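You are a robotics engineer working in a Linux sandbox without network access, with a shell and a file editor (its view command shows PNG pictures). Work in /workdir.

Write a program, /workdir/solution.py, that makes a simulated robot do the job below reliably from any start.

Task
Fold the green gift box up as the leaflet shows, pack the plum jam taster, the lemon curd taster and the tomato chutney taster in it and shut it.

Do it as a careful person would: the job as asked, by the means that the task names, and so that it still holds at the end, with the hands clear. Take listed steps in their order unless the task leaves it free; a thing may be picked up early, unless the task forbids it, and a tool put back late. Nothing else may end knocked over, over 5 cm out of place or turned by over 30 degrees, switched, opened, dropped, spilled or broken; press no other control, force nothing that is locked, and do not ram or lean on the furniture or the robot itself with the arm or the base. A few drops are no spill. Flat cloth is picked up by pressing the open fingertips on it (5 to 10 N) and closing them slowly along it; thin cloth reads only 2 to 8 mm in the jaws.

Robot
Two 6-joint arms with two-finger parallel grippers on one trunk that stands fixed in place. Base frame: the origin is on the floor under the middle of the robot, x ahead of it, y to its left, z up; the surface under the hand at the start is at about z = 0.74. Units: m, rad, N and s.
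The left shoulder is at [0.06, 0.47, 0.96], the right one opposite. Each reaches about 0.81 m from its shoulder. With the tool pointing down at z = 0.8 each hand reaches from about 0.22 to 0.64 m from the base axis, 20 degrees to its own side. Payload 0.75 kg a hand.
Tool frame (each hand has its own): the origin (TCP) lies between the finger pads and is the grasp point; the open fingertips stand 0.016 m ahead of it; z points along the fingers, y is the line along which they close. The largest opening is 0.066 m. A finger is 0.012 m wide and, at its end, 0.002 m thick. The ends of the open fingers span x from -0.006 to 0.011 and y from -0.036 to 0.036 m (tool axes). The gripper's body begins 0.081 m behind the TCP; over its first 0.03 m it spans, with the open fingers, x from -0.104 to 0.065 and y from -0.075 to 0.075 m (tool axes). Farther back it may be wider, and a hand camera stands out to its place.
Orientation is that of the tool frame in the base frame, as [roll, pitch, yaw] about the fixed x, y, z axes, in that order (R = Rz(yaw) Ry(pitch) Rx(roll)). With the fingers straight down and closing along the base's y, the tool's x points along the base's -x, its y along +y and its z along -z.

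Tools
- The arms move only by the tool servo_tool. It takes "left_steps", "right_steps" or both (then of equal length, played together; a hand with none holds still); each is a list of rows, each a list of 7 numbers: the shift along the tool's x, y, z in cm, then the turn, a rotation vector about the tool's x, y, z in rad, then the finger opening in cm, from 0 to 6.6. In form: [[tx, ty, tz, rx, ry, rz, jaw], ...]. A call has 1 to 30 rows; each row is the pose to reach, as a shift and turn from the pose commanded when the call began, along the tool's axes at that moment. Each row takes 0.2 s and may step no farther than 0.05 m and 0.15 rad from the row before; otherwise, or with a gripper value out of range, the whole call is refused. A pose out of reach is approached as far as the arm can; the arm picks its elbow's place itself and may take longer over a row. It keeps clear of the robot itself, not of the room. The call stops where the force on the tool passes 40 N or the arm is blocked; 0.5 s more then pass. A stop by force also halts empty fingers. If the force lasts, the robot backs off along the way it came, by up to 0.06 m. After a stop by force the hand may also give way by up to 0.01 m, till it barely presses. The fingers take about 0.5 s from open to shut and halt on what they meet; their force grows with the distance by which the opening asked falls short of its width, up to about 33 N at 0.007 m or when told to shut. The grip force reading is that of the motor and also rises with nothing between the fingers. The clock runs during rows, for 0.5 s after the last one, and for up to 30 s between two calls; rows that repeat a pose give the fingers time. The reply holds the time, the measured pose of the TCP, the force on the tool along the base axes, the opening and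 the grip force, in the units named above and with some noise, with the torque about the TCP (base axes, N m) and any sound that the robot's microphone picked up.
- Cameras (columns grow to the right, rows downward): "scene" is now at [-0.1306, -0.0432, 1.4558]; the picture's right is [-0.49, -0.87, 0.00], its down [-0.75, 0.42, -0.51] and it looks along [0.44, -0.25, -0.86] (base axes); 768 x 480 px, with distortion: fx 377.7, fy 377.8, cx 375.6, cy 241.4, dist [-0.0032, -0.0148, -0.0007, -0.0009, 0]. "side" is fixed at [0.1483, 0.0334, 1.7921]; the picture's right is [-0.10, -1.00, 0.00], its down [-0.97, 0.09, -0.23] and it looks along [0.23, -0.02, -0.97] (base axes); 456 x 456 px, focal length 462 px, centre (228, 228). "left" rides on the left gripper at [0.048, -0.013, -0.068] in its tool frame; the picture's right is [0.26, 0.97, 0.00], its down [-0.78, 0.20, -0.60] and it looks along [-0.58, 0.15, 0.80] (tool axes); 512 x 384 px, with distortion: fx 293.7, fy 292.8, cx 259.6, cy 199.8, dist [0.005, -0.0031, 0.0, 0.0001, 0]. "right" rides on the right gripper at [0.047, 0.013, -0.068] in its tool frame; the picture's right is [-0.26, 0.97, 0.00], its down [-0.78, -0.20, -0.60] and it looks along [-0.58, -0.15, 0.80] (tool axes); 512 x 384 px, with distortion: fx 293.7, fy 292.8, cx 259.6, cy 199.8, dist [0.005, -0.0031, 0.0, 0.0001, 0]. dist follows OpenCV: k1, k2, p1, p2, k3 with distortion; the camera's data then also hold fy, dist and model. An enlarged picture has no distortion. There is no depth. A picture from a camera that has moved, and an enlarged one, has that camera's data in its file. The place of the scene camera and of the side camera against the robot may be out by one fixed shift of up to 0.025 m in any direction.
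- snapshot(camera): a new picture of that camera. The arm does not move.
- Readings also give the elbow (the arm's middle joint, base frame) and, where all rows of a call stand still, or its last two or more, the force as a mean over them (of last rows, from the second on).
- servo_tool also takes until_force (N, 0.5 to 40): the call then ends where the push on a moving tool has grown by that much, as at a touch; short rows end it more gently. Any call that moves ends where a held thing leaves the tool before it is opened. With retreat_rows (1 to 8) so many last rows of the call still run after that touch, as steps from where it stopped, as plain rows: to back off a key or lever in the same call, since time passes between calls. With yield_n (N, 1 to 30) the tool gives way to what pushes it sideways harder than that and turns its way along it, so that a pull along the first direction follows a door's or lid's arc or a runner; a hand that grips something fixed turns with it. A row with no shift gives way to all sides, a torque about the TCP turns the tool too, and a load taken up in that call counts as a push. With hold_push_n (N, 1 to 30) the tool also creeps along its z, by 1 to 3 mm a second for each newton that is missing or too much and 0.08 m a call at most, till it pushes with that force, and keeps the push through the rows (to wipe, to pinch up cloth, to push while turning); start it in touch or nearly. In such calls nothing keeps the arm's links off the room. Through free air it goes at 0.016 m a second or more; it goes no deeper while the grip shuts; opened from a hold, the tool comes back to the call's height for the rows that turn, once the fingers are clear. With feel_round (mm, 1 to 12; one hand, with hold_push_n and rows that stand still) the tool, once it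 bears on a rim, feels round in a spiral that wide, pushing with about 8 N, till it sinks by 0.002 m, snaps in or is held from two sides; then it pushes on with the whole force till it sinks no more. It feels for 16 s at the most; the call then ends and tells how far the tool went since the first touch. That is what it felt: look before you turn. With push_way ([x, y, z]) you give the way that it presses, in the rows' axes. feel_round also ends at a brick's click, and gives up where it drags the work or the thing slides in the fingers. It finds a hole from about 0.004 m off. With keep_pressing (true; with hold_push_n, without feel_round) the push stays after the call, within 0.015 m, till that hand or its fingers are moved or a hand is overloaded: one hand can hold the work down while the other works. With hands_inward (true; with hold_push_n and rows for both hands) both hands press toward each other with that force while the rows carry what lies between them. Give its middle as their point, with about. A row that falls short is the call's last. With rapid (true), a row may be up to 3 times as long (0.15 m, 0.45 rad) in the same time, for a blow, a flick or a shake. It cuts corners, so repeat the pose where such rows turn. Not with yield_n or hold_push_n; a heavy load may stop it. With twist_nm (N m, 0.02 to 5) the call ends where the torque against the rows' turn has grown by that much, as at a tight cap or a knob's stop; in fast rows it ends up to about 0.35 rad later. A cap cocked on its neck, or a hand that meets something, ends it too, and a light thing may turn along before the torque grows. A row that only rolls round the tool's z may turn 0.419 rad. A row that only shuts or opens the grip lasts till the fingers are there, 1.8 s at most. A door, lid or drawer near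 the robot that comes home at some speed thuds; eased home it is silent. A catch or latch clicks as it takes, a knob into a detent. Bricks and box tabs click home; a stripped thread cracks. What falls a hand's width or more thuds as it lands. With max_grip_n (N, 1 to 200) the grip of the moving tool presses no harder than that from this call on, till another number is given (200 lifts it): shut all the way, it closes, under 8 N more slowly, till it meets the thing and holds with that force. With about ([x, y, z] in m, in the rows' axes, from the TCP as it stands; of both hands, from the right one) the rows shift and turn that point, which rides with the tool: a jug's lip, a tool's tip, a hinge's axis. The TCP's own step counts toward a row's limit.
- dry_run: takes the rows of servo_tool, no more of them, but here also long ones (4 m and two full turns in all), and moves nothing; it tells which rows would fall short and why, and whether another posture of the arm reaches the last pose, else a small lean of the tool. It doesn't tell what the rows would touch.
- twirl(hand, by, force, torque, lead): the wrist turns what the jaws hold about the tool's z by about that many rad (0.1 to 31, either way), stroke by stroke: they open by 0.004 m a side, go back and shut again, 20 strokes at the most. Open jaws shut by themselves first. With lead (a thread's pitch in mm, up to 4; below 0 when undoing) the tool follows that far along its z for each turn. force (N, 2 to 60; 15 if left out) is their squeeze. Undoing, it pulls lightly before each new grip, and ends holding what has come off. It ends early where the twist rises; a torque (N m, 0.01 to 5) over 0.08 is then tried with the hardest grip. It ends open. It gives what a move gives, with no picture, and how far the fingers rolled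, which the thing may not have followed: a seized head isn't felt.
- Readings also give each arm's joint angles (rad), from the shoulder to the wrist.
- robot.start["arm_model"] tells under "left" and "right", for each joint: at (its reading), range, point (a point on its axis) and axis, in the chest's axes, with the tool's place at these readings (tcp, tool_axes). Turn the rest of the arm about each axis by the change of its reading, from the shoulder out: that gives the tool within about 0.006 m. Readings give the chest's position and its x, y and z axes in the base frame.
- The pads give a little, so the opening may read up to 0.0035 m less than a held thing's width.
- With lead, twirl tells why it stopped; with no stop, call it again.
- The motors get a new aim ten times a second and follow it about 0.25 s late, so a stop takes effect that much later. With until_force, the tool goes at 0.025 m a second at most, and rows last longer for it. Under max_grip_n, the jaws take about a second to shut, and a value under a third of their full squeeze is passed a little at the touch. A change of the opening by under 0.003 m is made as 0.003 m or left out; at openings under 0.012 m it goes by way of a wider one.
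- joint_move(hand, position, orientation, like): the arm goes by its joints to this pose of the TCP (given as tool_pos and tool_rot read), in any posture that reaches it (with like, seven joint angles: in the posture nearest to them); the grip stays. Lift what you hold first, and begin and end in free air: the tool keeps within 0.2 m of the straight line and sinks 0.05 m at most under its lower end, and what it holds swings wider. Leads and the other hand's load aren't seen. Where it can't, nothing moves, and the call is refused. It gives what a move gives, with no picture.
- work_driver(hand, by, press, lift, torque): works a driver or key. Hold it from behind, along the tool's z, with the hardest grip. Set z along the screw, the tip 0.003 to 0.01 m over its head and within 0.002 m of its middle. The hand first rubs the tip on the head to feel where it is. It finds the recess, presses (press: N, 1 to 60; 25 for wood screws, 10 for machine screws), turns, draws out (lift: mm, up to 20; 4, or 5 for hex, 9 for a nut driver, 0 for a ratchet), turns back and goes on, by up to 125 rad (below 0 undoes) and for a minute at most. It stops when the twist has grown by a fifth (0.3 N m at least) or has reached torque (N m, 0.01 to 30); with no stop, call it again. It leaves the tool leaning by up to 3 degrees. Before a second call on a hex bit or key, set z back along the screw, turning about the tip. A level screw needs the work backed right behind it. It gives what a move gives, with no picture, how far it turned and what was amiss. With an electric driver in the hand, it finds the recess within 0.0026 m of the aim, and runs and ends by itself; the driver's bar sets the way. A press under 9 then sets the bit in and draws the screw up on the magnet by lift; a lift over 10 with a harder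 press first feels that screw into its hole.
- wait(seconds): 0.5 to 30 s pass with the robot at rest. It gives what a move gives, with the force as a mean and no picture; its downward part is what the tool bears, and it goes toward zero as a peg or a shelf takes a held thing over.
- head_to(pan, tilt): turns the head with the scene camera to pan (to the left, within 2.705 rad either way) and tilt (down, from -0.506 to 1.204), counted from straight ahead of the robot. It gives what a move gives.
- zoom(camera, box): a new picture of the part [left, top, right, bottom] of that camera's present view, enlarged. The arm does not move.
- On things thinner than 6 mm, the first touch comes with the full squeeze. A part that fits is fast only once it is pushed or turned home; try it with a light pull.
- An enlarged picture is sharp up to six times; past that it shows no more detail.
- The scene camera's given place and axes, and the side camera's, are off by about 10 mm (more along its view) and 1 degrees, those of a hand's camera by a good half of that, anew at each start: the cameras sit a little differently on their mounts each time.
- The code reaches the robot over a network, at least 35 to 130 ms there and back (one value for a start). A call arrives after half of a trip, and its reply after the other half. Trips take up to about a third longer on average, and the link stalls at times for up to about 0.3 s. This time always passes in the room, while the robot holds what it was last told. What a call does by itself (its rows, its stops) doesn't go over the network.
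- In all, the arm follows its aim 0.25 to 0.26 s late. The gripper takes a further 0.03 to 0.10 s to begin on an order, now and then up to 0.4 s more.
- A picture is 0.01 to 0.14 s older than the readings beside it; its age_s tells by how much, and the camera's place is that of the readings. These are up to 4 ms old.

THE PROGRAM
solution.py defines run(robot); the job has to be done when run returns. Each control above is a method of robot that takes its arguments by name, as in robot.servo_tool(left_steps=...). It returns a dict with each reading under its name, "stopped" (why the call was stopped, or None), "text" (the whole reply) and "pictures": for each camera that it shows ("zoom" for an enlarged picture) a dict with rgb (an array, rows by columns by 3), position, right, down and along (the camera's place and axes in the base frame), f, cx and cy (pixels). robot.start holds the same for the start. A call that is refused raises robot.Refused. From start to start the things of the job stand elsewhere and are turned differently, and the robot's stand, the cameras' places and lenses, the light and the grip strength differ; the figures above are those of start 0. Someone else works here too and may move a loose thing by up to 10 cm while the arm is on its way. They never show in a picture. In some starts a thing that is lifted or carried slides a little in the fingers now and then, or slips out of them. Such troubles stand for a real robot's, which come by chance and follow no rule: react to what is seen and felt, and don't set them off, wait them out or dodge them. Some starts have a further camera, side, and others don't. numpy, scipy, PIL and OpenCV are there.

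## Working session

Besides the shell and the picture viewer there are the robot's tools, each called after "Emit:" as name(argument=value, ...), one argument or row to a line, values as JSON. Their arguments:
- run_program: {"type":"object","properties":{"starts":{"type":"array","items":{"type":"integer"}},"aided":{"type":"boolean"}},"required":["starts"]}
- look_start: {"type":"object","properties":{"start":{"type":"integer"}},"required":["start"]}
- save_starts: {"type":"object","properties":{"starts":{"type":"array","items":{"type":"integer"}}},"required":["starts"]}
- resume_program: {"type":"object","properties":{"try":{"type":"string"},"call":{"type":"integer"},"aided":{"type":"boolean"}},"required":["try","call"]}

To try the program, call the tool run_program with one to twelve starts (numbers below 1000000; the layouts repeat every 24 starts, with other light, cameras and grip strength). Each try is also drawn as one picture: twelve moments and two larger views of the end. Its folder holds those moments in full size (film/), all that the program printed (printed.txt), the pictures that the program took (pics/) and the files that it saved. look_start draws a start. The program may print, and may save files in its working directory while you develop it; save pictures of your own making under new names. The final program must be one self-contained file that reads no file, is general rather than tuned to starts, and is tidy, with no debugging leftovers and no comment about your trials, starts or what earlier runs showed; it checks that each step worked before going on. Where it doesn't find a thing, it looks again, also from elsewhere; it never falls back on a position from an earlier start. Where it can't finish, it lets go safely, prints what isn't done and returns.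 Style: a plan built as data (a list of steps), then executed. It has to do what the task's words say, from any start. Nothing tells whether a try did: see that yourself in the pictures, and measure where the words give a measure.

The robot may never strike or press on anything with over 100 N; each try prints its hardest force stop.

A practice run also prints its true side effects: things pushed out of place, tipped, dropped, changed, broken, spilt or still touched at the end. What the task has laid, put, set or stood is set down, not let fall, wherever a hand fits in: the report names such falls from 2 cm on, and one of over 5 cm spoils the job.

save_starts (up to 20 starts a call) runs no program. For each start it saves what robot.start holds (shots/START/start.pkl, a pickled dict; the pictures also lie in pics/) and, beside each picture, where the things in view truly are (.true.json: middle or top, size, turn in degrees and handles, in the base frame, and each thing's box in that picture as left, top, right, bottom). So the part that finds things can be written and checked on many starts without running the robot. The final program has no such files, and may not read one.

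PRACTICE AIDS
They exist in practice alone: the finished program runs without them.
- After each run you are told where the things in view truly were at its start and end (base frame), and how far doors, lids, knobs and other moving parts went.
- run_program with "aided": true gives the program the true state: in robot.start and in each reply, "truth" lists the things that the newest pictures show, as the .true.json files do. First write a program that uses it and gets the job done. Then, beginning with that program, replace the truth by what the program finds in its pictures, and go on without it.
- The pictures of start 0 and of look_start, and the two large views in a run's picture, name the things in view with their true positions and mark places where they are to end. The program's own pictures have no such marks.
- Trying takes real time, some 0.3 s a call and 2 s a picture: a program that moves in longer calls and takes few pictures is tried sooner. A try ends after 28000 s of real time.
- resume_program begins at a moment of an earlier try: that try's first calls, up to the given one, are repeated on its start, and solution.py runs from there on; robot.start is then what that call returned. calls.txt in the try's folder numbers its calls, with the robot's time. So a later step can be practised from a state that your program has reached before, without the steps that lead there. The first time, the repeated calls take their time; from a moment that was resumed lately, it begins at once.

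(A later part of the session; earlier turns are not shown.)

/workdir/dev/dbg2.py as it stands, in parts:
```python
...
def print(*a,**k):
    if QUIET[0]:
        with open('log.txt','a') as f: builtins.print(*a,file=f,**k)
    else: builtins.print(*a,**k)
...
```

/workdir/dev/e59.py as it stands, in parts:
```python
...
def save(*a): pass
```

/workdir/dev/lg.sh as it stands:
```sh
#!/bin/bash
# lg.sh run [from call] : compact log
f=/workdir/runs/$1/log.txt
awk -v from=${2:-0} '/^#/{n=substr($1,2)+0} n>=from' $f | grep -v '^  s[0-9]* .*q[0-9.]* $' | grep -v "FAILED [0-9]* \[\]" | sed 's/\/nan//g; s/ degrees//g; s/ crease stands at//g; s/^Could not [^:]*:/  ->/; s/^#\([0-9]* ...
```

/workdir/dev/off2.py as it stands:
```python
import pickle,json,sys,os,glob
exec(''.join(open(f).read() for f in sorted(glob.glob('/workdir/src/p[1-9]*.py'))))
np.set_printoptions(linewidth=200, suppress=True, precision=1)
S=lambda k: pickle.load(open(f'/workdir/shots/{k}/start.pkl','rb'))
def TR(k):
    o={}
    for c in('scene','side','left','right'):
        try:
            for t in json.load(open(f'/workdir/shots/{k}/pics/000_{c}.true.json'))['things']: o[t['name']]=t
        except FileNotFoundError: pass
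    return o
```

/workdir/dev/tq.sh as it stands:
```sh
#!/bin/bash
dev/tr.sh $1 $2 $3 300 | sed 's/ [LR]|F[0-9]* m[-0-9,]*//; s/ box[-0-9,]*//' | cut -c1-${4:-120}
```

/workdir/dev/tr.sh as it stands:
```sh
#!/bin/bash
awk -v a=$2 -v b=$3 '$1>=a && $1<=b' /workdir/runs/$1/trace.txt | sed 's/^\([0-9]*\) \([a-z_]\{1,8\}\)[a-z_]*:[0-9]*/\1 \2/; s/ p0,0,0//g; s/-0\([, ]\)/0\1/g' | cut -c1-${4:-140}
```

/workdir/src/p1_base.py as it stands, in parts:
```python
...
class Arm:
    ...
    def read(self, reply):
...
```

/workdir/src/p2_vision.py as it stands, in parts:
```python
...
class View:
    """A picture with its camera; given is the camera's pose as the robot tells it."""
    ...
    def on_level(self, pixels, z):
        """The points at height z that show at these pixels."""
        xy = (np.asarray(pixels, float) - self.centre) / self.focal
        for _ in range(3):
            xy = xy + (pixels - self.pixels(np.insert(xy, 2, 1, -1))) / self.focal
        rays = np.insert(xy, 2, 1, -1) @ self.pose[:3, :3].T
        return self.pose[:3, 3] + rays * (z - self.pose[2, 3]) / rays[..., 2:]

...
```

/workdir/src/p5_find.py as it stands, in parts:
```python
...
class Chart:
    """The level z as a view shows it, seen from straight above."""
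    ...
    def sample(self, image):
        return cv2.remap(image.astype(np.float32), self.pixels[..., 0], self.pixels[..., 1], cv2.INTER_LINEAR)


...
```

Emit:
run_program(
  starts=[0,1,2,3,5,6,9,11],
  aided=true,
)

```text
start 0: the program ran to its end; ended at 144 s after 124 calls; force stops 0; side effects: none; picture: runs/100_start0/film.png
truly, at the start (base frame, m): green gift box middle [0.322, 0.047, 0.741], turned -105.0 degrees; plum jam taster middle [0.404, -0.336, 0.764], turned 13.0 degrees; green gift box inside top [0.326, 0.046, 0.743], turned -105.0 degrees; lemon curd taster middle [0.39, -0.274, 0.764], turned 13.0 degrees; tomato chutney taster middle [0.376, -0.213, 0.764], turned 13.0 degrees; green gift box back wall middle [0.408, 0.024, 0.741], turned to -0.0 degrees (shut 90.0, open 0.0); green gift box right back ear middle [0.377, -0.087, 0.741], turned to 0.0 degrees (shut 90.0, open 0.0); green gift box right outer wall middle [0.29, -0.075, 0.741], turned to -0.0 degrees (shut 90.0, open 0.0); taster tray middle [0.39, -0.274, 0.746], turned 13.0 degrees; green gift box right wall top middle [0.281, -0.11, 0.741], turned to 0.0 degrees (shut 90.0, open 0.0); green gift box front wall middle [0.236, 0.069, 0.741], turned to 0.0 degrees (shut 90.0, open 0.0); green gift box lid middle [0.493, 0.002, 0.741], turned to -0.0 degrees (shut 90.0, open 0.0); green gift box right front ear middle [0.208, -0.042, 0.741], turned to -0.0 degrees (shut 90.0, open 0.0); green gift box right lid wing middle [0.466, -0.1, 0.741], turned to 0.0 degrees (shut 90.0, open 0.0); green gift box right inner wall middle [0.272, -0.144, 0.741], turned to 0.0 degrees (shut 90.0, open 0.0); green gift box left back ear middle [0.436,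 0.136, 0.741], turned to 0.0 degrees (shut 90.0, open 0.0)
truly, at the end (base frame, m): green gift box middle [0.322, 0.047, 0.741], turned -105.0 degrees; plum jam taster middle [0.366, 0.119, 0.762], turned 111.0 degrees; green gift box inside top [0.326, 0.046, 0.743], turned -105.0 degrees; lemon curd taster middle [0.317, 0.117, 0.762], turned 101.0 degrees; tomato chutney taster middle [0.359, 0.073, 0.762], turned 44.0 degrees; taster tray middle [0.39, -0.274, 0.746], turned 13.0 degrees; green gift box left inner wall middle [0.372, 0.238, 0.742], turned to 0.0 degrees (shut 90.0, open 0.0); green gift box left wall top middle [0.363, 0.204, 0.741], turned to 0.0 degrees (shut 90.0, open 0.0)
truly, parts that move: green gift box back wall turns from 90 (shut) to 0 (open) degrees: -0 at the start, -0 to -0 on the way, 0 at the end; green gift box right back ear turns from 90 (shut) to 0 (open) degrees: 0 at the start, 0 to 0 on the way, 0 at the end; green gift box right outer wall turns from 90 (shut) to 0 (open) degrees: -0 at the start, -0 to -0 on the way, -0 at the end; green gift box right wall top turns from 90 (shut) to 0 (open) degrees: 0 at the start, 0 to 0 on the way, -0 at the end; green gift box front wall turns from 90 (shut) to 0 (open) degrees: 0 at the start, 0 to 0 on the way, 0 at the end; green gift box lid turns from 90 (shut) to 0 (open) degrees: -0 at the start, -0 to -0 on the way, 0 at the end; green gift box right front ear turns from 90 (shut) to 0 (open) degrees: -0 at the start, -0 to -0 on the way, -0 at the end; green gift box right lid wing turns from 90 (shut) to 0 (open) degrees: 0 at the start, 0 to 0 on the way, 0 at the end
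DONE 124 143.9

start 1: the program ran to its end; ended at 124 s after 110 calls; force stops 0; side effects: none; picture: runs/100_start1/film.png
truly, at the start (base frame, m): green gift box middle [0.363, 0.147, 0.741], turned -58.0 degrees; plum jam taster middle [0.5, -0.157, 0.764], turned 157.0 degrees; green gift box inside top [0.367, 0.149, 0.743], turned -58.0 degrees; lemon curd taster middle [0.475, -0.215, 0.764], turned 157.0 degrees; tomato chutney taster middle [0.45, -0.273, 0.764], turned 157.0 degrees; green gift box front wall middle [0.288, 0.101, 0.741], turned to 0.0 degrees (shut 90.0, open 0.0); green gift box right front ear middle [0.349, 0.003, 0.741], turned to -0.0 degrees (shut 90.0, open 0.0); green gift box right outer wall middle [0.429, 0.04, 0.741], turned to -0.0 degrees (shut 90.0, open 0.0); green gift box right wall top middle [0.448, 0.009, 0.741], turned to 0.0 degrees (shut 90.0, open 0.0); green gift box left front ear middle [0.228, 0.199, 0.741], turned to -0.0 degrees (shut 90.0, open 0.0); green gift box back wall middle [0.439, 0.194, 0.741], turned to -0.0 degrees (shut 90.0, open 0.0); green gift box left outer wall middle [0.297, 0.254, 0.741], turned to -0.0 degrees (shut 90.0, open 0.0); green gift box right back ear middle [0.498, 0.095, 0.741], turned to 0.0 degrees (shut 90.0, open 0.0); green gift box right inner wall middle [0.466, -0.021, 0.741], turned to 0.0 degrees (shut 90.0, open 0.0); green gift box left wall top middle [0.278, 0.285, 0.741], turned to 0.0 degrees (shut 90.0, open 0.0); green gift box left back ear middle [0.378, 0.291, 0.741], turned to 0.0 degrees (shut 90.0, open 0.0)
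truly, at the end (base frame, m): green gift box middle [0.363, 0.147, 0.741], turned -58.0 degrees; plum jam taster middle [0.355, 0.125, 0.762], turned -118.0 degrees; green gift box inside top [0.367, 0.149, 0.743], turned -58.0 degrees; lemon curd taster middle [0.475, -0.215, 0.764], turned 157.0 degrees; tomato chutney taster middle [0.45, -0.273, 0.764], turned 157.0 degrees; green gift box left inner wall middle [0.26, 0.315, 0.741], turned to 0.0 degrees (shut 90.0, open 0.0); green gift box left back ear middle [0.378, 0.291, 0.741], turned to 0.0 degrees (shut 90.0, open 0.0); green gift box left wall top middle [0.278, 0.285, 0.741], turned to 0.0 degrees (shut 90.0, open 0.0); green gift box left lid wing middle [0.458, 0.33, 0.741], turned to 0.0 degrees (shut 90.0, open 0.0); green gift box left outer wall middle [0.297, 0.254, 0.741], turned to -0.0 degrees (shut 90.0, open 0.0); green gift box left front ear middle [0.228, 0.199, 0.741], turned to -0.0 degrees (shut 90.0, open 0.0)
truly, parts that move: green gift box front wall turns from 90 (shut) to 0 (open) degrees: 0 at the start, 0 to 0 on the way, 0 at the end; green gift box right front ear turns from 90 (shut) to 0 (open) degrees: -0 at the start, -0 to -0 on the way, -0 at the end; green gift box right outer wall turns from 90 (shut) to 0 (open) degrees: -0 at the start, -0 to -0 on the way, -0 at the end; green gift box right wall top turns from 90 (shut) to 0 (open) degrees: 0 at the start, 0 to 0 on the way, 0 at the end; green gift box left front ear turns from 90 (shut) to 0 (open) degrees: -0 at the start, -0 to -0 on the way, -0 at the end; green gift box back wall turns from 90 (shut) to 0 (open) degrees: -0 at the start, -0 to -0 on the way, -0 at the end; green gift box left outer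 wall turns from 90 (shut) to 0 (open) degrees: -0 at the start, -0 to -0 on the way, -0 at the end; green gift box right back ear turns from 90 (shut) to 0 (open) degrees: 0 at the start, 0 to 0 on the way, 0 at the end
UNDONE 110 124.0 pack the lemon curd

start 2: the program ran to its end; ended at 144 s after 122 calls; force stops 0; side effects: none; picture: runs/100_start2/film.png
truly, at the start (base frame, m): green gift box middle [0.369, -0.008, 0.741], turned -120.0 degrees; plum jam taster middle [0.401, -0.341, 0.764], turned 73.0 degrees; green gift box inside top [0.373, -0.01, 0.743], turned -120.0 degrees; lemon curd taster middle [0.341, -0.323, 0.764], turned 73.0 degrees; tomato chutney taster middle [0.28, -0.305, 0.764], turned 73.0 degrees; green gift box front wall middle [0.292, 0.036, 0.741], turned to 0.0 degrees (shut 90.0, open 0.0); taster tray middle [0.341, -0.323, 0.746], turned 73.0 degrees; green gift box back wall middle [0.446, -0.053, 0.741], turned to -0.0 degrees (shut 90.0, open 0.0); green gift box left outer wall middle [0.432, 0.101, 0.741], turned to -0.0 degrees (shut 90.0, open 0.0); green gift box left front ear middle [0.35, 0.135, 0.741], turned to -0.0 degrees (shut 90.0, open 0.0); green gift box right outer wall middle [0.306, -0.118, 0.741], turned to -0.0 degrees (shut 90.0, open 0.0); green gift box right front ear middle [0.236, -0.064, 0.741], turned to -0.0 degrees (shut 90.0, open 0.0); green gift box left wall top middle [0.45, 0.132, 0.741], turned to 0.0 degrees (shut 90.0, open 0.0); green gift box left back ear middle [0.502, 0.048, 0.741], turned to 0.0 degrees (shut 90.0, open 0.0); green gift box right back ear middle [0.388, -0.152, 0.741], turned to 0.0 degrees (shut 90.0, open 0.0); green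 gift box right wall top middle [0.289, -0.149, 0.741], turned to 0.0 degrees (shut 90.0, open 0.0)
truly, at the end (base frame, m): green gift box middle [0.369, -0.008, 0.742], turned -120.0 degrees; plum jam taster middle [0.361, 0.119, 0.762], turned 122.0 degrees; green gift box inside top [0.373, -0.01, 0.743], turned -120.0 degrees; lemon curd taster middle [0.31, 0.115, 0.762], turned 116.0 degrees; tomato chutney taster middle [0.349, 0.068, 0.762], turned 166.0 degrees; taster tray middle [0.341, -0.323, 0.746], turned 73.0 degrees
truly, parts that move: green gift box front wall turns from 90 (shut) to 0 (open) degrees: 0 at the start, 0 to 0 on the way, -0 at the end; green gift box back wall turns from 90 (shut) to 0 (open) degrees: -0 at the start, -0 to -0 on the way, 0 at the end; green gift box left outer wall turns from 90 (shut) to 0 (open) degrees: -0 at the start, -0 to -0 on the way, -0 at the end; green gift box left front ear turns from 90 (shut) to 0 (open) degrees: -0 at the start, -0 to -0 on the way, -0 at the end; green gift box right outer wall turns from 90 (shut) to 0 (open) degrees: -0 at the start, -0 to -0 on the way, -0 at the end; green gift box right front ear turns from 90 (shut) to 0 (open) degrees: -0 at the start, -0 to -0 on the way, 0 at the end; green gift box left wall top turns from 90 (shut) to 0 (open) degrees: 0 at the start, 0 to 0 on the way, 0 at the end; green gift box left back ear turns from 90 (shut) to 0 (open) degrees: 0 at the start, 0 to 0 on the way, 0 at the end
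DONE 122 143.5

start 3: the program ran to its end; ended at 183 s after 152 calls; force stops 0; side effects: none; picture: runs/100_start3/film.png
truly, at the start (base frame, m): green gift box middle [0.287, 0.039, 0.741], turned -79.0 degrees; plum jam taster middle [0.383, -0.381, 0.764], turned -17.0 degrees; green gift box inside top [0.291, 0.039, 0.743], turned -79.0 degrees; lemon curd taster middle [0.401, -0.321, 0.764], turned -17.0 degrees; tomato chutney taster middle [0.419, -0.261, 0.764], turned -17.0 degrees; green gift box back wall middle [0.375, 0.055, 0.741], turned to -0.0 degrees (shut 90.0, open 0.0); green gift box lid middle [0.46, 0.072, 0.741], turned to -0.0 degrees (shut 90.0, open 0.0); green gift box right back ear middle [0.395, -0.058, 0.741], turned to 0.0 degrees (shut 90.0, open 0.0); green gift box left back ear middle [0.351, 0.168, 0.741], turned to 0.0 degrees (shut 90.0, open 0.0); green gift box right outer wall middle [0.311, -0.085, 0.741], turned to -0.0 degrees (shut 90.0, open 0.0); green gift box right lid wing middle [0.48, -0.032, 0.741], turned to 0.0 degrees (shut 90.0, open 0.0); green gift box left outer wall middle [0.263, 0.162, 0.741], turned to -0.0 degrees (shut 90.0, open 0.0); green gift box left lid wing middle [0.44, 0.176, 0.741], turned to 0.0 degrees (shut 90.0, open 0.0); green gift box front wall middle [0.2, 0.022, 0.741], turned to 0.0 degrees (shut 90.0, open 0.0); green gift box right wall top middle [0.317, -0.12, 0.741], turned to 0.0 degrees (shut 90.0, open 0.0); green gift box left wall top middle [0.257, 0.198, 0.741], turned to 0.0 degrees (shut 90.0, open 0.0)
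truly, at the end (base frame, m): green gift box middle [0.287, 0.039, 0.741], turned -79.0 degrees; plum jam taster middle [0.37, 0.114, 0.762], turned 17.0 degrees; green gift box inside top [0.291, 0.039, 0.743], turned -79.0 degrees; lemon curd taster middle [0.322, 0.118, 0.762], turned 31.0 degrees; tomato chutney taster middle [0.419, -0.261, 0.764], turned -17.0 degrees; taster tray middle [0.401, -0.321, 0.746], turned -17.0 degrees; green gift box left inner wall middle [0.25, 0.232, 0.742], turned to -0.0 degrees (shut 90.0, open 0.0); green gift box left wall top middle [0.257, 0.198, 0.742], turned to -0.0 degrees (shut 90.0, open 0.0)
truly, parts that move: green gift box back wall turns from 90 (shut) to 0 (open) degrees: -0 at the start, -0 to -0 on the way, 0 at the end; green gift box lid turns from 90 (shut) to 0 (open) degrees: -0 at the start, -0 to -0 on the way, 0 at the end; green gift box right back ear turns from 90 (shut) to 0 (open) degrees: 0 at the start, 0 to 0 on the way, 0 at the end; green gift box left back ear turns from 90 (shut) to 0 (open) degrees: 0 at the start, 0 to 0 on the way, 0 at the end; green gift box right outer wall turns from 90 (shut) to 0 (open) degrees: -0 at the start, -0 to -0 on the way, -0 at the end; green gift box right lid wing turns from 90 (shut) to 0 (open) degrees: 0 at the start, 0 to 0 on the way, 0 at the end; green gift box left outer wall turns from 90 (shut) to 0 (open) degrees: -0 at the start, -0 to -0 on the way, 0 at the end; green gift box left lid wing turns from 90 (shut) to 0 (open) degrees: 0 at the start, 0 to 0 on the way, 0 at the end
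UNDONE 152 182.9 pack the lemon curd

start 5: the program ran to its end; ended at 170 s after 147 calls; force stops 0; side effects: none; picture: runs/100_start5/film.png
truly, at the start (base frame, m): green gift box middle [0.329, 0.187, 0.741], turned -66.0 degrees; plum jam taster middle [0.514, -0.2, 0.764], turned 92.0 degrees; green gift box inside top [0.333, 0.188, 0.743], turned -66.0 degrees; lemon curd taster middle [0.451, -0.202, 0.764], turned 92.0 degrees; tomato chutney taster middle [0.388, -0.204, 0.764], turned 92.0 degrees; green gift box back wall middle [0.41, 0.223, 0.741], turned to -0.0 degrees (shut 90.0, open 0.0); green gift box right back ear middle [0.456, 0.118, 0.741], turned to 0.0 degrees (shut 90.0, open 0.0); green gift box right outer wall middle [0.381, 0.072, 0.741], turned to -0.0 degrees (shut 90.0, open 0.0); green gift box front wall middle [0.248, 0.15, 0.741], turned to 0.0 degrees (shut 90.0, open 0.0); green gift box left back ear middle [0.362, 0.328, 0.741], turned to 0.0 degrees (shut 90.0, open 0.0); green gift box lid middle [0.49, 0.259, 0.741], turned to -0.0 degrees (shut 90.0, open 0.0); green gift box left outer wall middle [0.277, 0.302, 0.741], turned to -0.0 degrees (shut 90.0, open 0.0); green gift box right wall top middle [0.396, 0.039, 0.741], turned to 0.0 degrees (shut 90.0, open 0.0); green gift box right lid wing middle [0.534, 0.163, 0.741], turned to 0.0 degrees (shut 90.0, open 0.0); green gift box right front ear middle [0.296, 0.046, 0.741], turned to -0.0 degrees (shut 90.0, open 0.0); green gift box left wall top middle [0.262, 0.334, 0.741], turned to 0.0 degrees (shut 90.0, open 0.0)
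truly, at the end (base frame, m): green gift box middle [0.329, 0.187, 0.741], turned -66.0 degrees; plum jam taster middle [0.367, 0.119, 0.762], turned 130.0 degrees; green gift box inside top [0.333, 0.188, 0.743], turned -66.0 degrees; lemon curd taster middle [0.316, 0.119, 0.762], turned 126.0 degrees; tomato chutney taster middle [0.357, 0.069, 0.762], turned 122.0 degrees; green gift box left inner wall middle [0.248, 0.366, 0.741], turned to -0.0 degrees (shut 90.0, open 0.0); green gift box left wall top middle [0.262, 0.334, 0.741], turned to -0.0 degrees (shut 90.0, open 0.0); green gift box left back ear middle [0.362, 0.328, 0.742], turned to -0.0 degrees (shut 90.0, open 0.0); green gift box left lid wing middle [0.446, 0.356, 0.742], turned to -0.0 degrees (shut 90.0, open 0.0); green gift box left outer wall middle [0.277, 0.302, 0.741], turned to -0.0 degrees (shut 90.0, open 0.0); green gift box left front ear middle [0.202, 0.255, 0.742], turned to -0.0 degrees (shut 90.0, open 0.0); green gift box back wall middle [0.41, 0.223, 0.741], turned to 0.0 degrees (shut 90.0, open 0.0); green gift box lid middle [0.49, 0.259, 0.742], turned to -0.0 degrees (shut 90.0, open 0.0)
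truly, parts that move: green gift box back wall turns from 90 (shut) to 0 (open) degrees: -0 at the start, -0 to -0 on the way, 0 at the end; green gift box right back ear turns from 90 (shut) to 0 (open) degrees: 0 at the start, 0 to 0 on the way, 0 at the end; green gift box right outer wall turns from 90 (shut) to 0 (open) degrees: -0 at the start, -0 to -0 on the way, 0 at the end; green gift box front wall turns from 90 (shut) to 0 (open) degrees: 0 at the start, 0 to 0 on the way, 0 at the end; green gift box left back ear turns from 90 (shut) to 0 (open) degrees: 0 at the start, 0 to 0 on the way, -0 at the end; green gift box lid turns from 90 (shut) to 0 (open) degrees: -0 at the start, -0 to -0 on the way, -0 at the end; green gift box left outer wall turns from 90 (shut) to 0 (open) degrees: -0 at the start, -0 to -0 on the way, -0 at the end; green gift box right wall top turns from 90 (shut) to 0 (open) degrees: 0 at the start, 0 to 0 on the way, 0 at the end
DONE 147 169.5

start 6: the program ran to its end; ended at 154 s after 133 calls; force stops 0; side effects: none; picture: runs/100_start6/film.png
truly, at the start (base frame, m): green gift box middle [0.403, 0.189, 0.741], turned -62.0 degrees; plum jam taster middle [0.619, -0.212, 0.764], turned 63.0 degrees; green gift box inside top [0.406, 0.191, 0.743], turned -62.0 degrees; lemon curd taster middle [0.563, -0.183, 0.764], turned 63.0 degrees; tomato chutney taster middle [0.507, -0.154, 0.764], turned 63.0 degrees; green gift box back wall middle [0.482, 0.231, 0.741], turned to -0.0 degrees (shut 90.0, open 0.0); green gift box left outer wall middle [0.344, 0.301, 0.741], turned to -0.0 degrees (shut 90.0, open 0.0); green gift box front wall middle [0.324, 0.148, 0.741], turned to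 0.0 degrees (shut 90.0, open 0.0); green gift box left back ear middle [0.427, 0.332, 0.741], turned to 0.0 degrees (shut 90.0, open 0.0); green gift box right back ear middle [0.534, 0.128, 0.741], turned to 0.0 degrees (shut 90.0, open 0.0); green gift box right outer wall middle [0.462, 0.078, 0.741], turned to -0.0 degrees (shut 90.0, open 0.0); green gift box lid middle [0.559, 0.271, 0.741], turned to -0.0 degrees (shut 90.0, open 0.0); green gift box left wall top middle [0.327, 0.332, 0.741], turned to 0.0 degrees (shut 90.0, open 0.0); green gift box left front ear middle [0.272, 0.25, 0.741], turned to -0.0 degrees (shut 90.0, open 0.0); green gift box right front ear middle [0.379, 0.046, 0.741], turned to -0.0 degrees (shut 90.0, open 0.0); green gift box left lid wing middle [0.51, 0.365, 0.741], turned to 0.0 degrees (shut 90.0, open 0.0)
truly, at the end (base frame, m): green gift box middle [0.403, 0.189, 0.742], turned -62.0 degrees; plum jam taster middle [0.358, 0.12, 0.762], turned 108.0 degrees; green gift box inside top [0.406, 0.191, 0.743], turned -62.0 degrees; lemon curd taster middle [0.308, 0.118, 0.762], turned 103.0 degrees; tomato chutney taster middle [0.347, 0.07, 0.762], turned 98.0 degrees; green gift box left inner wall middle [0.311, 0.363, 0.742], turned to -0.0 degrees (shut 90.0, open 0.0); green gift box left wall top middle [0.327, 0.332, 0.742], turned to -0.0 degrees (shut 90.0, open 0.0); green gift box left back ear middle [0.427, 0.332, 0.742], turned to -0.0 degrees (shut 90.0, open 0.0); green gift box left outer wall middle [0.344, 0.301, 0.742], turned to -0.0 degrees (shut 90.0, open 0.0); green gift box left lid wing middle [0.51, 0.365, 0.742], turned to -0.0 degrees (shut 90.0, open 0.0); green gift box left front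 ear middle [0.272, 0.25, 0.742], turned to 0.0 degrees (shut 90.0, open 0.0); green gift box back wall middle [0.482, 0.231, 0.742], turned to -0.0 degrees (shut 90.0, open 0.0)
truly, parts that move: green gift box back wall turns from 90 (shut) to 0 (open) degrees: -0 at the start, -0 to -0 on the way, -0 at the end; green gift box left outer wall turns from 90 (shut) to 0 (open) degrees: -0 at the start, -0 to -0 on the way, -0 at the end; green gift box front wall turns from 90 (shut) to 0 (open) degrees: 0 at the start, 0 to 0 on the way, -0 at the end; green gift box left back ear turns from 90 (shut) to 0 (open) degrees: 0 at the start, 0 to 0 on the way, -0 at the end; green gift box right back ear turns from 90 (shut) to 0 (open) degrees: 0 at the start, 0 to 0 on the way, 0 at the end; green gift box right outer wall turns from 90 (shut) to 0 (open) degrees: -0 at the start, -0 to -0 on the way, 0 at the end; green gift box lid turns from 90 (shut) to 0 (open) degrees: -0 at the start, -0 to -0 on the way, -0 at the end; green gift box left wall top turns from 90 (shut) to 0 (open) degrees: 0 at the start, 0 to 0 on the way, -0 at the end
DONE 133 153.5

start 9: the program ran to its end; ended at 152 s after 168 calls; force stops 0; side effects: none; picture: runs/100_start9/film.png
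truly, at the start (base frame, m): green gift box middle [0.268, 0.207, 0.741], turned -104.0 degrees; plum jam taster middle [0.335, -0.226, 0.764], turned -89.0 degrees; green gift box inside top [0.272, 0.206, 0.743], turned -104.0 degrees; lemon curd taster middle [0.398, -0.225, 0.764], turned -89.0 degrees; tomato chutney taster middle [0.461, -0.224, 0.764], turned -89.0 degrees; green gift box back wall middle [0.355, 0.186, 0.741], turned to -0.0 degrees (shut 90.0, open 0.0); green gift box lid middle [0.439, 0.165, 0.741], turned to -0.0 degrees (shut 90.0, open 0.0); green gift box right back ear middle [0.326, 0.075, 0.741], turned to 0.0 degrees (shut 90.0, open 0.0); green gift box right lid wing middle [0.414, 0.062, 0.741], turned to 0.0 degrees (shut 90.0, open 0.0); green gift box left back ear middle [0.381, 0.298, 0.741], turned to 0.0 degrees (shut 90.0, open 0.0); green gift box left lid wing middle [0.465, 0.268, 0.741], turned to 0.0 degrees (shut 90.0, open 0.0); green gift box tuck flap middle [0.521, 0.145, 0.741], turned to -0.0 degrees (shut 90.0, open 0.0); green gift box right outer wall middle [0.238, 0.085, 0.741], turned to -0.0 degrees (shut 90.0, open 0.0); green gift box left outer wall middle [0.298, 0.33, 0.741], turned to -0.0 degrees (shut 90.0, open 0.0); green gift box right wall top middle [0.229, 0.05, 0.741], turned to 0.0 degrees (shut 90.0, open 0.0); taster tray middle [0.398, -0.225, 0.746], turned -89.0 degrees
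truly, at the end (base frame, m): green gift box middle [0.268, 0.207, 0.741], turned -104.0 degrees; plum jam taster middle [0.335, -0.226, 0.764], turned -89.0 degrees; green gift box inside top [0.272, 0.206, 0.743], turned -104.0 degrees; lemon curd taster middle [0.398, -0.225, 0.764], turned -89.0 degrees; tomato chutney taster middle [0.461, -0.224, 0.764], turned -89.0 degrees; green gift box left inner wall middle [0.315, 0.399, 0.741], turned to 0.0 degrees (shut 90.0, open 0.0); green gift box left wall top middle [0.307, 0.364, 0.741], turned to 0.0 degrees (shut 90.0, open 0.0); green gift box left outer wall middle [0.298, 0.33, 0.741], turned to -0.0 degrees (shut 90.0, open 0.0); green gift box left front ear middle [0.21, 0.34, 0.741], turned to -0.0 degrees (shut 90.0, open 0.0); green gift box left back ear middle [0.381, 0.298, 0.741], turned to 0.0 degrees (shut 90.0, open 0.0); green gift box left lid wing middle [0.465, 0.268, 0.741], turned to 0.0 degrees (shut 90.0, open 0.0); taster tray middle [0.398, -0.225, 0.746], turned -89.0 degrees; green gift box front wall middle [0.182, 0.228, 0.741], turned to 0.0 degrees (shut 90.0, open 0.0); green gift box back wall middle [0.355, 0.186, 0.741], turned to -0.0 degrees (shut 90.0, open 0.0)
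truly, parts that move: green gift box back wall turns from 90 (shut) to 0 (open) degrees: -0 at the start, -0 to -0 on the way, -0 at the end; green gift box lid turns from 90 (shut) to 0 (open) degrees: -0 at the start, -0 to -0 on the way, -0 at the end; green gift box right back ear turns from 90 (shut) to 0 (open) degrees: 0 at the start, 0 to 0 on the way, 0 at the end; green gift box right lid wing turns from 90 (shut) to 0 (open) degrees: 0 at the start, 0 to 0 on the way, 0 at the end; green gift box left back ear turns from 90 (shut) to 0 (open) degrees: 0 at the start, 0 to 0 on the way, 0 at the end; green gift box left lid wing turns from 90 (shut) to 0 (open) degrees: 0 at the start, 0 to 0 on the way, 0 at the end; green gift box tuck flap turns from 90 (shut) to 0 (open) degrees: -0 at the start, -0 to -0 on the way, -0 at the end; green gift box right outer wall turns from 90 (shut) to 0 (open) degrees: -0 at the start, -0 to -0 on the way, -0 at the end
UNDONE 168 151.7 calibrate the arms on the blank

start 11: the program ran to its end; ended at 146 s after 131 calls; force stops 0; side effects: none; picture: runs/100_start11/film.png
truly, at the start (base frame, m): green gift box middle [0.306, 0.1, 0.741], turned -57.0 degrees; plum jam taster middle [0.467, -0.242, 0.764], turned 82.0 degrees; green gift box inside top [0.31, 0.102, 0.743], turned -57.0 degrees; lemon curd taster middle [0.405, -0.233, 0.764], turned 82.0 degrees; tomato chutney taster middle [0.343, -0.225, 0.764], turned 82.0 degrees; green gift box back wall middle [0.381, 0.148, 0.741], turned to -0.0 degrees (shut 90.0, open 0.0); green gift box right outer wall middle [0.375, -0.006, 0.741], turned to -0.0 degrees (shut 90.0, open 0.0); green gift box right back ear middle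 [0.442, 0.05, 0.741], turned to 0.0 degrees (shut 90.0, open 0.0); green gift box front wall middle [0.232, 0.052, 0.741], turned to 0.0 degrees (shut 90.0, open 0.0); green gift box left outer wall middle [0.238, 0.206, 0.741], turned to -0.0 degrees (shut 90.0, open 0.0); green gift box right wall top middle [0.394, -0.036, 0.741], turned to 0.0 degrees (shut 90.0, open 0.0); green gift box left back ear middle [0.318, 0.244, 0.741], turned to 0.0 degrees (shut 90.0, open 0.0); green gift box right front ear middle [0.295, -0.044, 0.741], turned to -0.0 degrees (shut 90.0, open 0.0); taster tray middle [0.405, -0.233, 0.746], turned 82.0 degrees; green gift box lid middle [0.455, 0.195, 0.741], turned to -0.0 degrees (shut 90.0, open 0.0); green gift box left front ear middle [0.17, 0.149, 0.741], turned to -0.0 degrees (shut 90.0, open 0.0)
truly, at the end (base frame, m): green gift box middle [0.306, 0.1, 0.741], turned -57.0 degrees; plum jam taster middle [0.362, 0.119, 0.762], turned 122.0 degrees; green gift box inside top [0.31, 0.102, 0.743], turned -57.0 degrees; lemon curd taster middle [0.313, 0.12, 0.762], turned 118.0 degrees; tomato chutney taster middle [0.353, 0.071, 0.762], turned 111.0 degrees; green gift box left lid wing middle [0.398, 0.284, 0.742], turned to 0.0 degrees (shut 90.0, open 0.0); green gift box left back ear middle [0.318, 0.244, 0.741], turned to 0.0 degrees (shut 90.0, open 0.0); green gift box left inner wall middle [0.2, 0.265, 0.742], turned to -0.0 degrees (shut 90.0, open 0.0); taster tray middle [0.405, -0.233, 0.746], turned 82.0 degrees; green gift box left wall top middle [0.219, 0.236, 0.742], turned to -0.0 degrees (shut 90.0, open 0.0); green gift box left outer wall middle [0.238, 0.206, 0.741], turned to 0.0 degrees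 (shut 90.0, open 0.0)
truly, parts that move: green gift box back wall turns from 90 (shut) to 0 (open) degrees: -0 at the start, -0 to -0 on the way, 0 at the end; green gift box right outer wall turns from 90 (shut) to 0 (open) degrees: -0 at the start, -0 to -0 on the way, 0 at the end; green gift box right back ear turns from 90 (shut) to 0 (open) degrees: 0 at the start, 0 to 0 on the way, 0 at the end; green gift box front wall turns from 90 (shut) to 0 (open) degrees: 0 at the start, 0 to 0 on the way, 0 at the end; green gift box left outer wall turns from 90 (shut) to 0 (open) degrees: -0 at the start, -0 to -0 on the way, 0 at the end; green gift box right wall top turns from 90 (shut) to 0 (open) degrees: 0 at the start, 0 to 0 on the way, -0 at the end; green gift box left back ear turns from 90 (shut) to 0 (open) degrees: 0 at the start, 0 to 0 on the way, 0 at the end; green gift box right front ear turns from 90 (shut) to 0 (open) degrees: -0 at the start, -0 to -0 on the way, 0 at the end
DONE 131 146.0
```

```bash
cd /workdir; for r in 0 1 2 3 5 6 9 11; do echo == $r; dev/lg.sh 100_start$r 40 | grep -v '^  s\|cal \|jars\|fake' | cut -c1-130; done
```

```text
== 0
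#44 pack plum jam
#73 pack lemon curd
#98 pack tomato chutney
== 1
#45 pack plum jam
#69 pack lemon curd
  FAILED 80 ['pack_jar:1891']
  -> lemon curd is not under hand.
#83 pack lemon curd (try 2)
  FAILED 93 ['pack_jar:1891']
  -> lemon curd is not under hand.
#96 pack lemon curd (try 3)
  FAILED 107 ['pack_jar:1891']
  -> lemon curd is not under hand.
== 2
#43 pack plum jam
#69 pack lemon curd
#95 pack tomato chutney
== 3
#43 pack plum jam
#69 pack lemon curd
  -> it is not where it should be.
#95 pack lemon curd (try 2)
  -> it is not where it should be.
#119 pack lemon curd (try 3)
  -> it is not where it should be.
== 5
#42 calibrate arms on blank (try 2)
#80 pack plum jam
#102 pack lemon curd
#125 pack tomato chutney
== 6
#46 pack plum jam
#80 pack lemon curd
#110 pack tomato chutney
== 9
#60 calibrate arms on blank (try 2)
  FAILED 111 ['calibrate_on_blank:1376', 'hand_views:1362', 'travel:676', 'go_round:661']
  -> left arm finds no free way.
#114 calibrate arms on blank (try 3)
  FAILED 165 ['calibrate_on_blank:1376', 'hand_views:1362', 'travel:676', 'go_round:661']
  -> left arm finds no free way.
== 11
#44 pack plum jam
#76 pack lemon curd
#105 pack tomato chutney
```

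```bash
cd /workdir && head -8 runs/100_start5/log.txt; head -8 runs/100_start9/log.txt; dev/tq.sh 100_start9 6 30 100; ls runs/100_start1/pics | grep -E '^0[7-9].*png' | tr '\n' ' '; ls runs/100_start3/pics | grep -E '^0[7-9].*png' | tr '\n' ' '; cat dev/sv.py | head -30
```

```text
#0 t0 find the blank
#6 t6 calibrate the arms on the blank
  s7 [335 196] 24 err[9 5]-0 q0.49 
  s42 [339 196] 24 err[13  4]-0 q0.55 lbe=-9/0 low=-11/-0 bw=-9/-0
  FAILED 42 ['calibrate_on_blank:1387']
Could not calibrate the arms on the blank: the box has been moved.
#42 t45 calibrate the arms on the blank (try 2)
  s43 [341 196] 24 err[15  3]-0 q0.55 low=-13/-0 bw=-11/-0 l=10/-0
#0 t0 find the blank
#6 t6 calibrate the arms on the blank
  s7 [253 215] -13 err[-16   4]1 q0.58 
  FAILED 57 ['calibrate_on_blank:1376', 'hand_views:1362', 'travel:676', 'go_round:661']
Could not calibrate the arms on the blank: the left arm finds no free way.
#60 t55 calibrate the arms on the blank (try 2)
  s61 [253 215] -13 err[-17   5]1 q0.57 
  FAILED 111 ['calibrate_on_blank:1376', 'hand_views:1362', 'travel:676', 'go_round:661']
9 hand_vie L[-1,287,308] m-99.9,-248.3,-158.7 F0,0,2 w66
10 hand_vie L[-101,38,150] m0.5,-0.6,0.1 F0,0,-1 w66
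12 hand_vie L[-101,38,150] m51.0,32.7,59.3 F2,-1,1 w66
13 hand_vie L[-50,70,209] m-28.9,5.7,-100.0 F1,0,1 w66
14 hand_vie L[-79,76,109] m0.5,0.2,-0.3 F-1,0,0 w66
16 hand_vie L[-79,76,109] m260.8,168.9,315.6 F-3,-1,-1 w66
18 hand_vie L[182,245,425] m-12.7,-45.6,6.8 F0,-1,-1 w66
20 hand_vie L[169,199,431] m-4.5,-56.6,0.8 F-1,0,-2 w66
22 hand_vie L[165,142,432] m-11.7,-101.8,-7.5 F-2,1,-1 w66
24 hand_vie L[153,41,425] m-201.9,30.9,-214.8 F1,-1,1 w66
26 hand_vie L[-49,71,210] m-1.8,27.2,-19.6 F1,-1,1 w66
28 hand_vie L[-51,99,190] m-33.0,-21.1,-84.4 F-2,1,-1 w66
30 hand_vie L[-84,78,106] m33.3,20.5,83.4 F2,-1,1 w66
079_right.png 083_zoom.png 090_right.png 094_right.png 099_zoom.png 078_right.png 082_zoom.png 086_right.png 090_right.png exec(open('/workdir/dev/off2.py').read())
def loadsv(f):
    d=pickle.load(open(f,'rb'))
    v=View(dict(rgb=d['rgb'],right=(1,0,0),down=(0,1,0),along=(0,0,1),position=(0,0,0),f=1,cx=0,cy=0)); v.pose=d['pose']; v.focal=d['focal']; v.centre=d['centre']; d['view']=v
    return d
def overlay(d,box,w=500):
    v=d['view']; im=np.ascontiguousarray(v.rgb.copy())
    for F,p in zip(box.frames(),PANELS.values()):
        cv2.polylines(im,[np.int32(16*v.project(carry(F,np.insert(p.outline,2,CARD/2,1))))],True,(255,255,0),1,cv2.LINE_AA,4)
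    return cv2.resize(im,(w,w*im.shape[0]//im.shape[1]),interpolation=cv2.INTER_AREA)
def show(files,cols=3,w=500,draw=True):
    from PIL import Image
    T=[]
    for f in files:
        d=loadsv(f); im=overlay(d,Box(*d['fit']),w) if draw else cv2.resize(d['rgb'],(w,w*d['rgb'].shape[0]//d['rgb'].shape[1]),interpolation=cv2.INTER_AREA)
        cv2.putText(im,f.split('runs/')[-1][:-4],(3,14),0,0.45,(255,255,255)); T.append(im[:w*5//8-1])
    while len(T)%cols: T.append(0*T[0])
    Image.fromarray(np.vstack([np.hstack(T[i:i+cols]) for i in range(0,len(T),cols)])).save('/tmp/m.png')
if __name__=='__main__' and sys.argv[0].endswith('sv.py'):
    o=sys.argv[1].split(','); show([f'/workdir/runs/{a.split(":")[0]}/sv{n}.pkl' for a in sys.argv[2:] for n in a.split(':')[1].split(',')],int(o[0]),int(o[1]),len(o)<3)
```

```bash
cd /workdir && python3 - <<'E'
from PIL import Image
import glob
fs=['runs/100_start1/pics/079_right.png','runs/100_start1/pics/090_right.png','runs/100_start3/pics/086_right.png','runs/100_start3/pics/090_right.png']
import os
print(sorted(os.listdir('runs/100_start1/pics'))[-24::2]); print(sorted(os.listdir('runs/100_start3/pics'))[-36::2])
im=Image.new('RGB',(1024,768))
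for i,f in enumerate(fs): im.paste(Image.open(f),(512*(i%2),384*(i//2)))
im.save('/tmp/m.png')
E
grep -n "snapshot\|zoom" runs/100_start3/calls.txt | tail -14
```

```text
['060_right.json', '062_right.json', '079_right.json', '083_zoom.json', '090_right.json', '094_right.json', '099_zoom.json', '104_right.json', '109_right.json', '114_zoom.json', '122_right.json', '126_right.json']
['050_zoom.json', '055_right.json', '061_right.json', '078_right.json', '082_zoom.json', '086_right.json', '090_right.json', '111_right.json', '114_zoom.json', '115_zoom.json', '121_right.json', '124_right.json', '139_right.json', '141_zoom.json', '142_zoom.json', '150_right.json', '155_right.json', '176_right.json']
70:70 86.4 s zoom
73:73 90.7 s snapshot
77:77 93.7 s snapshot
94:94 116.8 s snapshot
96:96 119.7 s zoom
97:97 120.2 s zoom
102:102 126.3 s snapshot
105:105 128.5 s snapshot
118:118 144.3 s snapshot
120:120 147.2 s zoom
121:121 147.8 s zoom
128:128 155.9 s snapshot
132:132 159.0 s snapshot
151:151 180.1 s snapshot
```

View /tmp/m.png

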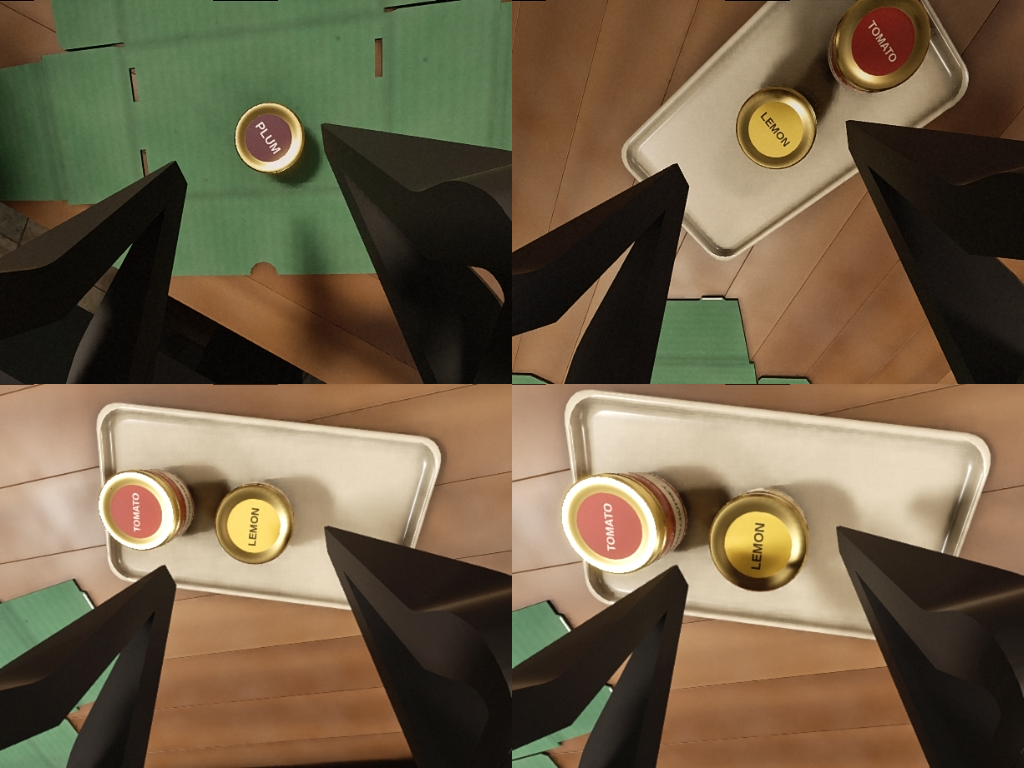

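```bash
cd /workdir && sed -n 1,32p src/p5_find.py; cat > dev/t60.py <<'E'
exec(open('/workdir/dev/off2.py').read())
from PIL import Image
def load(f):
    d=json.load(open(f)); d['rgb']=np.array(Image.open(f[:-5]+'.png').convert('RGB')); return View(d)
def hand_pics():
    out=[]
    for r in sorted(glob.glob('/workdir/runs/100_*')+glob.glob('/workdir/runs/099_start[78]')+glob.glob('/workdir/runs/093_start22')):
        if r.endswith('100_start9'): continue
        for f in sorted(glob.glob(r+'/pics/*_right.json')):
            n=int(os.path.basename(f).split('_')[0])
            if n>(100 if r.endswith('100_start5') else 54 if '100_' in r else 400): out.append(f)
    return out
if __name__=='__main__':
    fs=hand_pics(); print(len(fs)); print(json.load(open(fs[0])).keys())
    C=[]
    for f in fs:
        v=load(f); c=v.on_level(np.array([[256.,150]]),782)[0]
        ch=Chart(v,782,c[:2]-60,c[:2]+60,1.0); C.append(np.uint8(ch.sample(v.rgb.astype(np.float32)))[:120,:120])
    while len(C)%12: C.append(0*C[0])
    Image.fromarray(np.vstack([np.hstack(C[i:i+12]) for i in range(0,len(C),12)])).save('/tmp/m.png')
E
python3 dev/t60.py
```

```text
# ---------------------------------------------------------------- finding things

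class Chart:
    """The level z as a view shows it, seen from straight above."""

    def __init__(self, view, z, low, high, step):
        self.low, self.step = np.array(low, float), step
        x, y = np.meshgrid(np.arange(low[0], high[0], step), np.arange(low[1], high[1], step))
        self.points = np.stack([x, y, np.full_like(x, z)], -1)
        self.pixels = view.project(self.points).astype(np.float32)

    def sample(self, image):
        return cv2.remap(image.astype(np.float32), self.pixels[..., 0], self.pixels[..., 1], cv2.INTER_LINEAR)


def find_blank(view):
    """Rough pose of the flat blank, or None."""
    chart = Chart(view, TABLE + CARD, (-200, -650), (1000, 850), 5.0)
    lit = view.bright > 50
    evidence = chart.sample(1.0 * (lit & (view.green > 0.03)) - (lit & (view.green < -0.045)))
    half, best = 64, (0, None)
    for yaw in np.arange(-180, 180, 3.0):
        shape = np.zeros((2 * half + 1, 2 * half + 1), np.uint8)
        for panel in PANELS.values():
            corners = panel.outline @ flat_pose(0, 0, yaw)[:2, :2].T / chart.step + half
            cv2.fillPoly(shape, [np.int32(16 * corners)], 1, shift=4)
        pattern = 2.0 * shape - cv2.dilate(shape, np.ones((9, 9), np.uint8))
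        _, score, _, corner = cv2.minMaxLoc(cv2.matchTemplate(evidence, pattern.astype(np.float32), cv2.TM_CCORR))
        if score / shape.sum() > best[0]:
            best = score / shape.sum(), flat_pose(*(chart.low + chart.step * (np.array(corner) + half)), yaw)
87
dict_keys(['position', 'right', 'down', 'along', 'f', 'cx', 'cy', 'fy', 'dist', 'model', 'age_s'])
```

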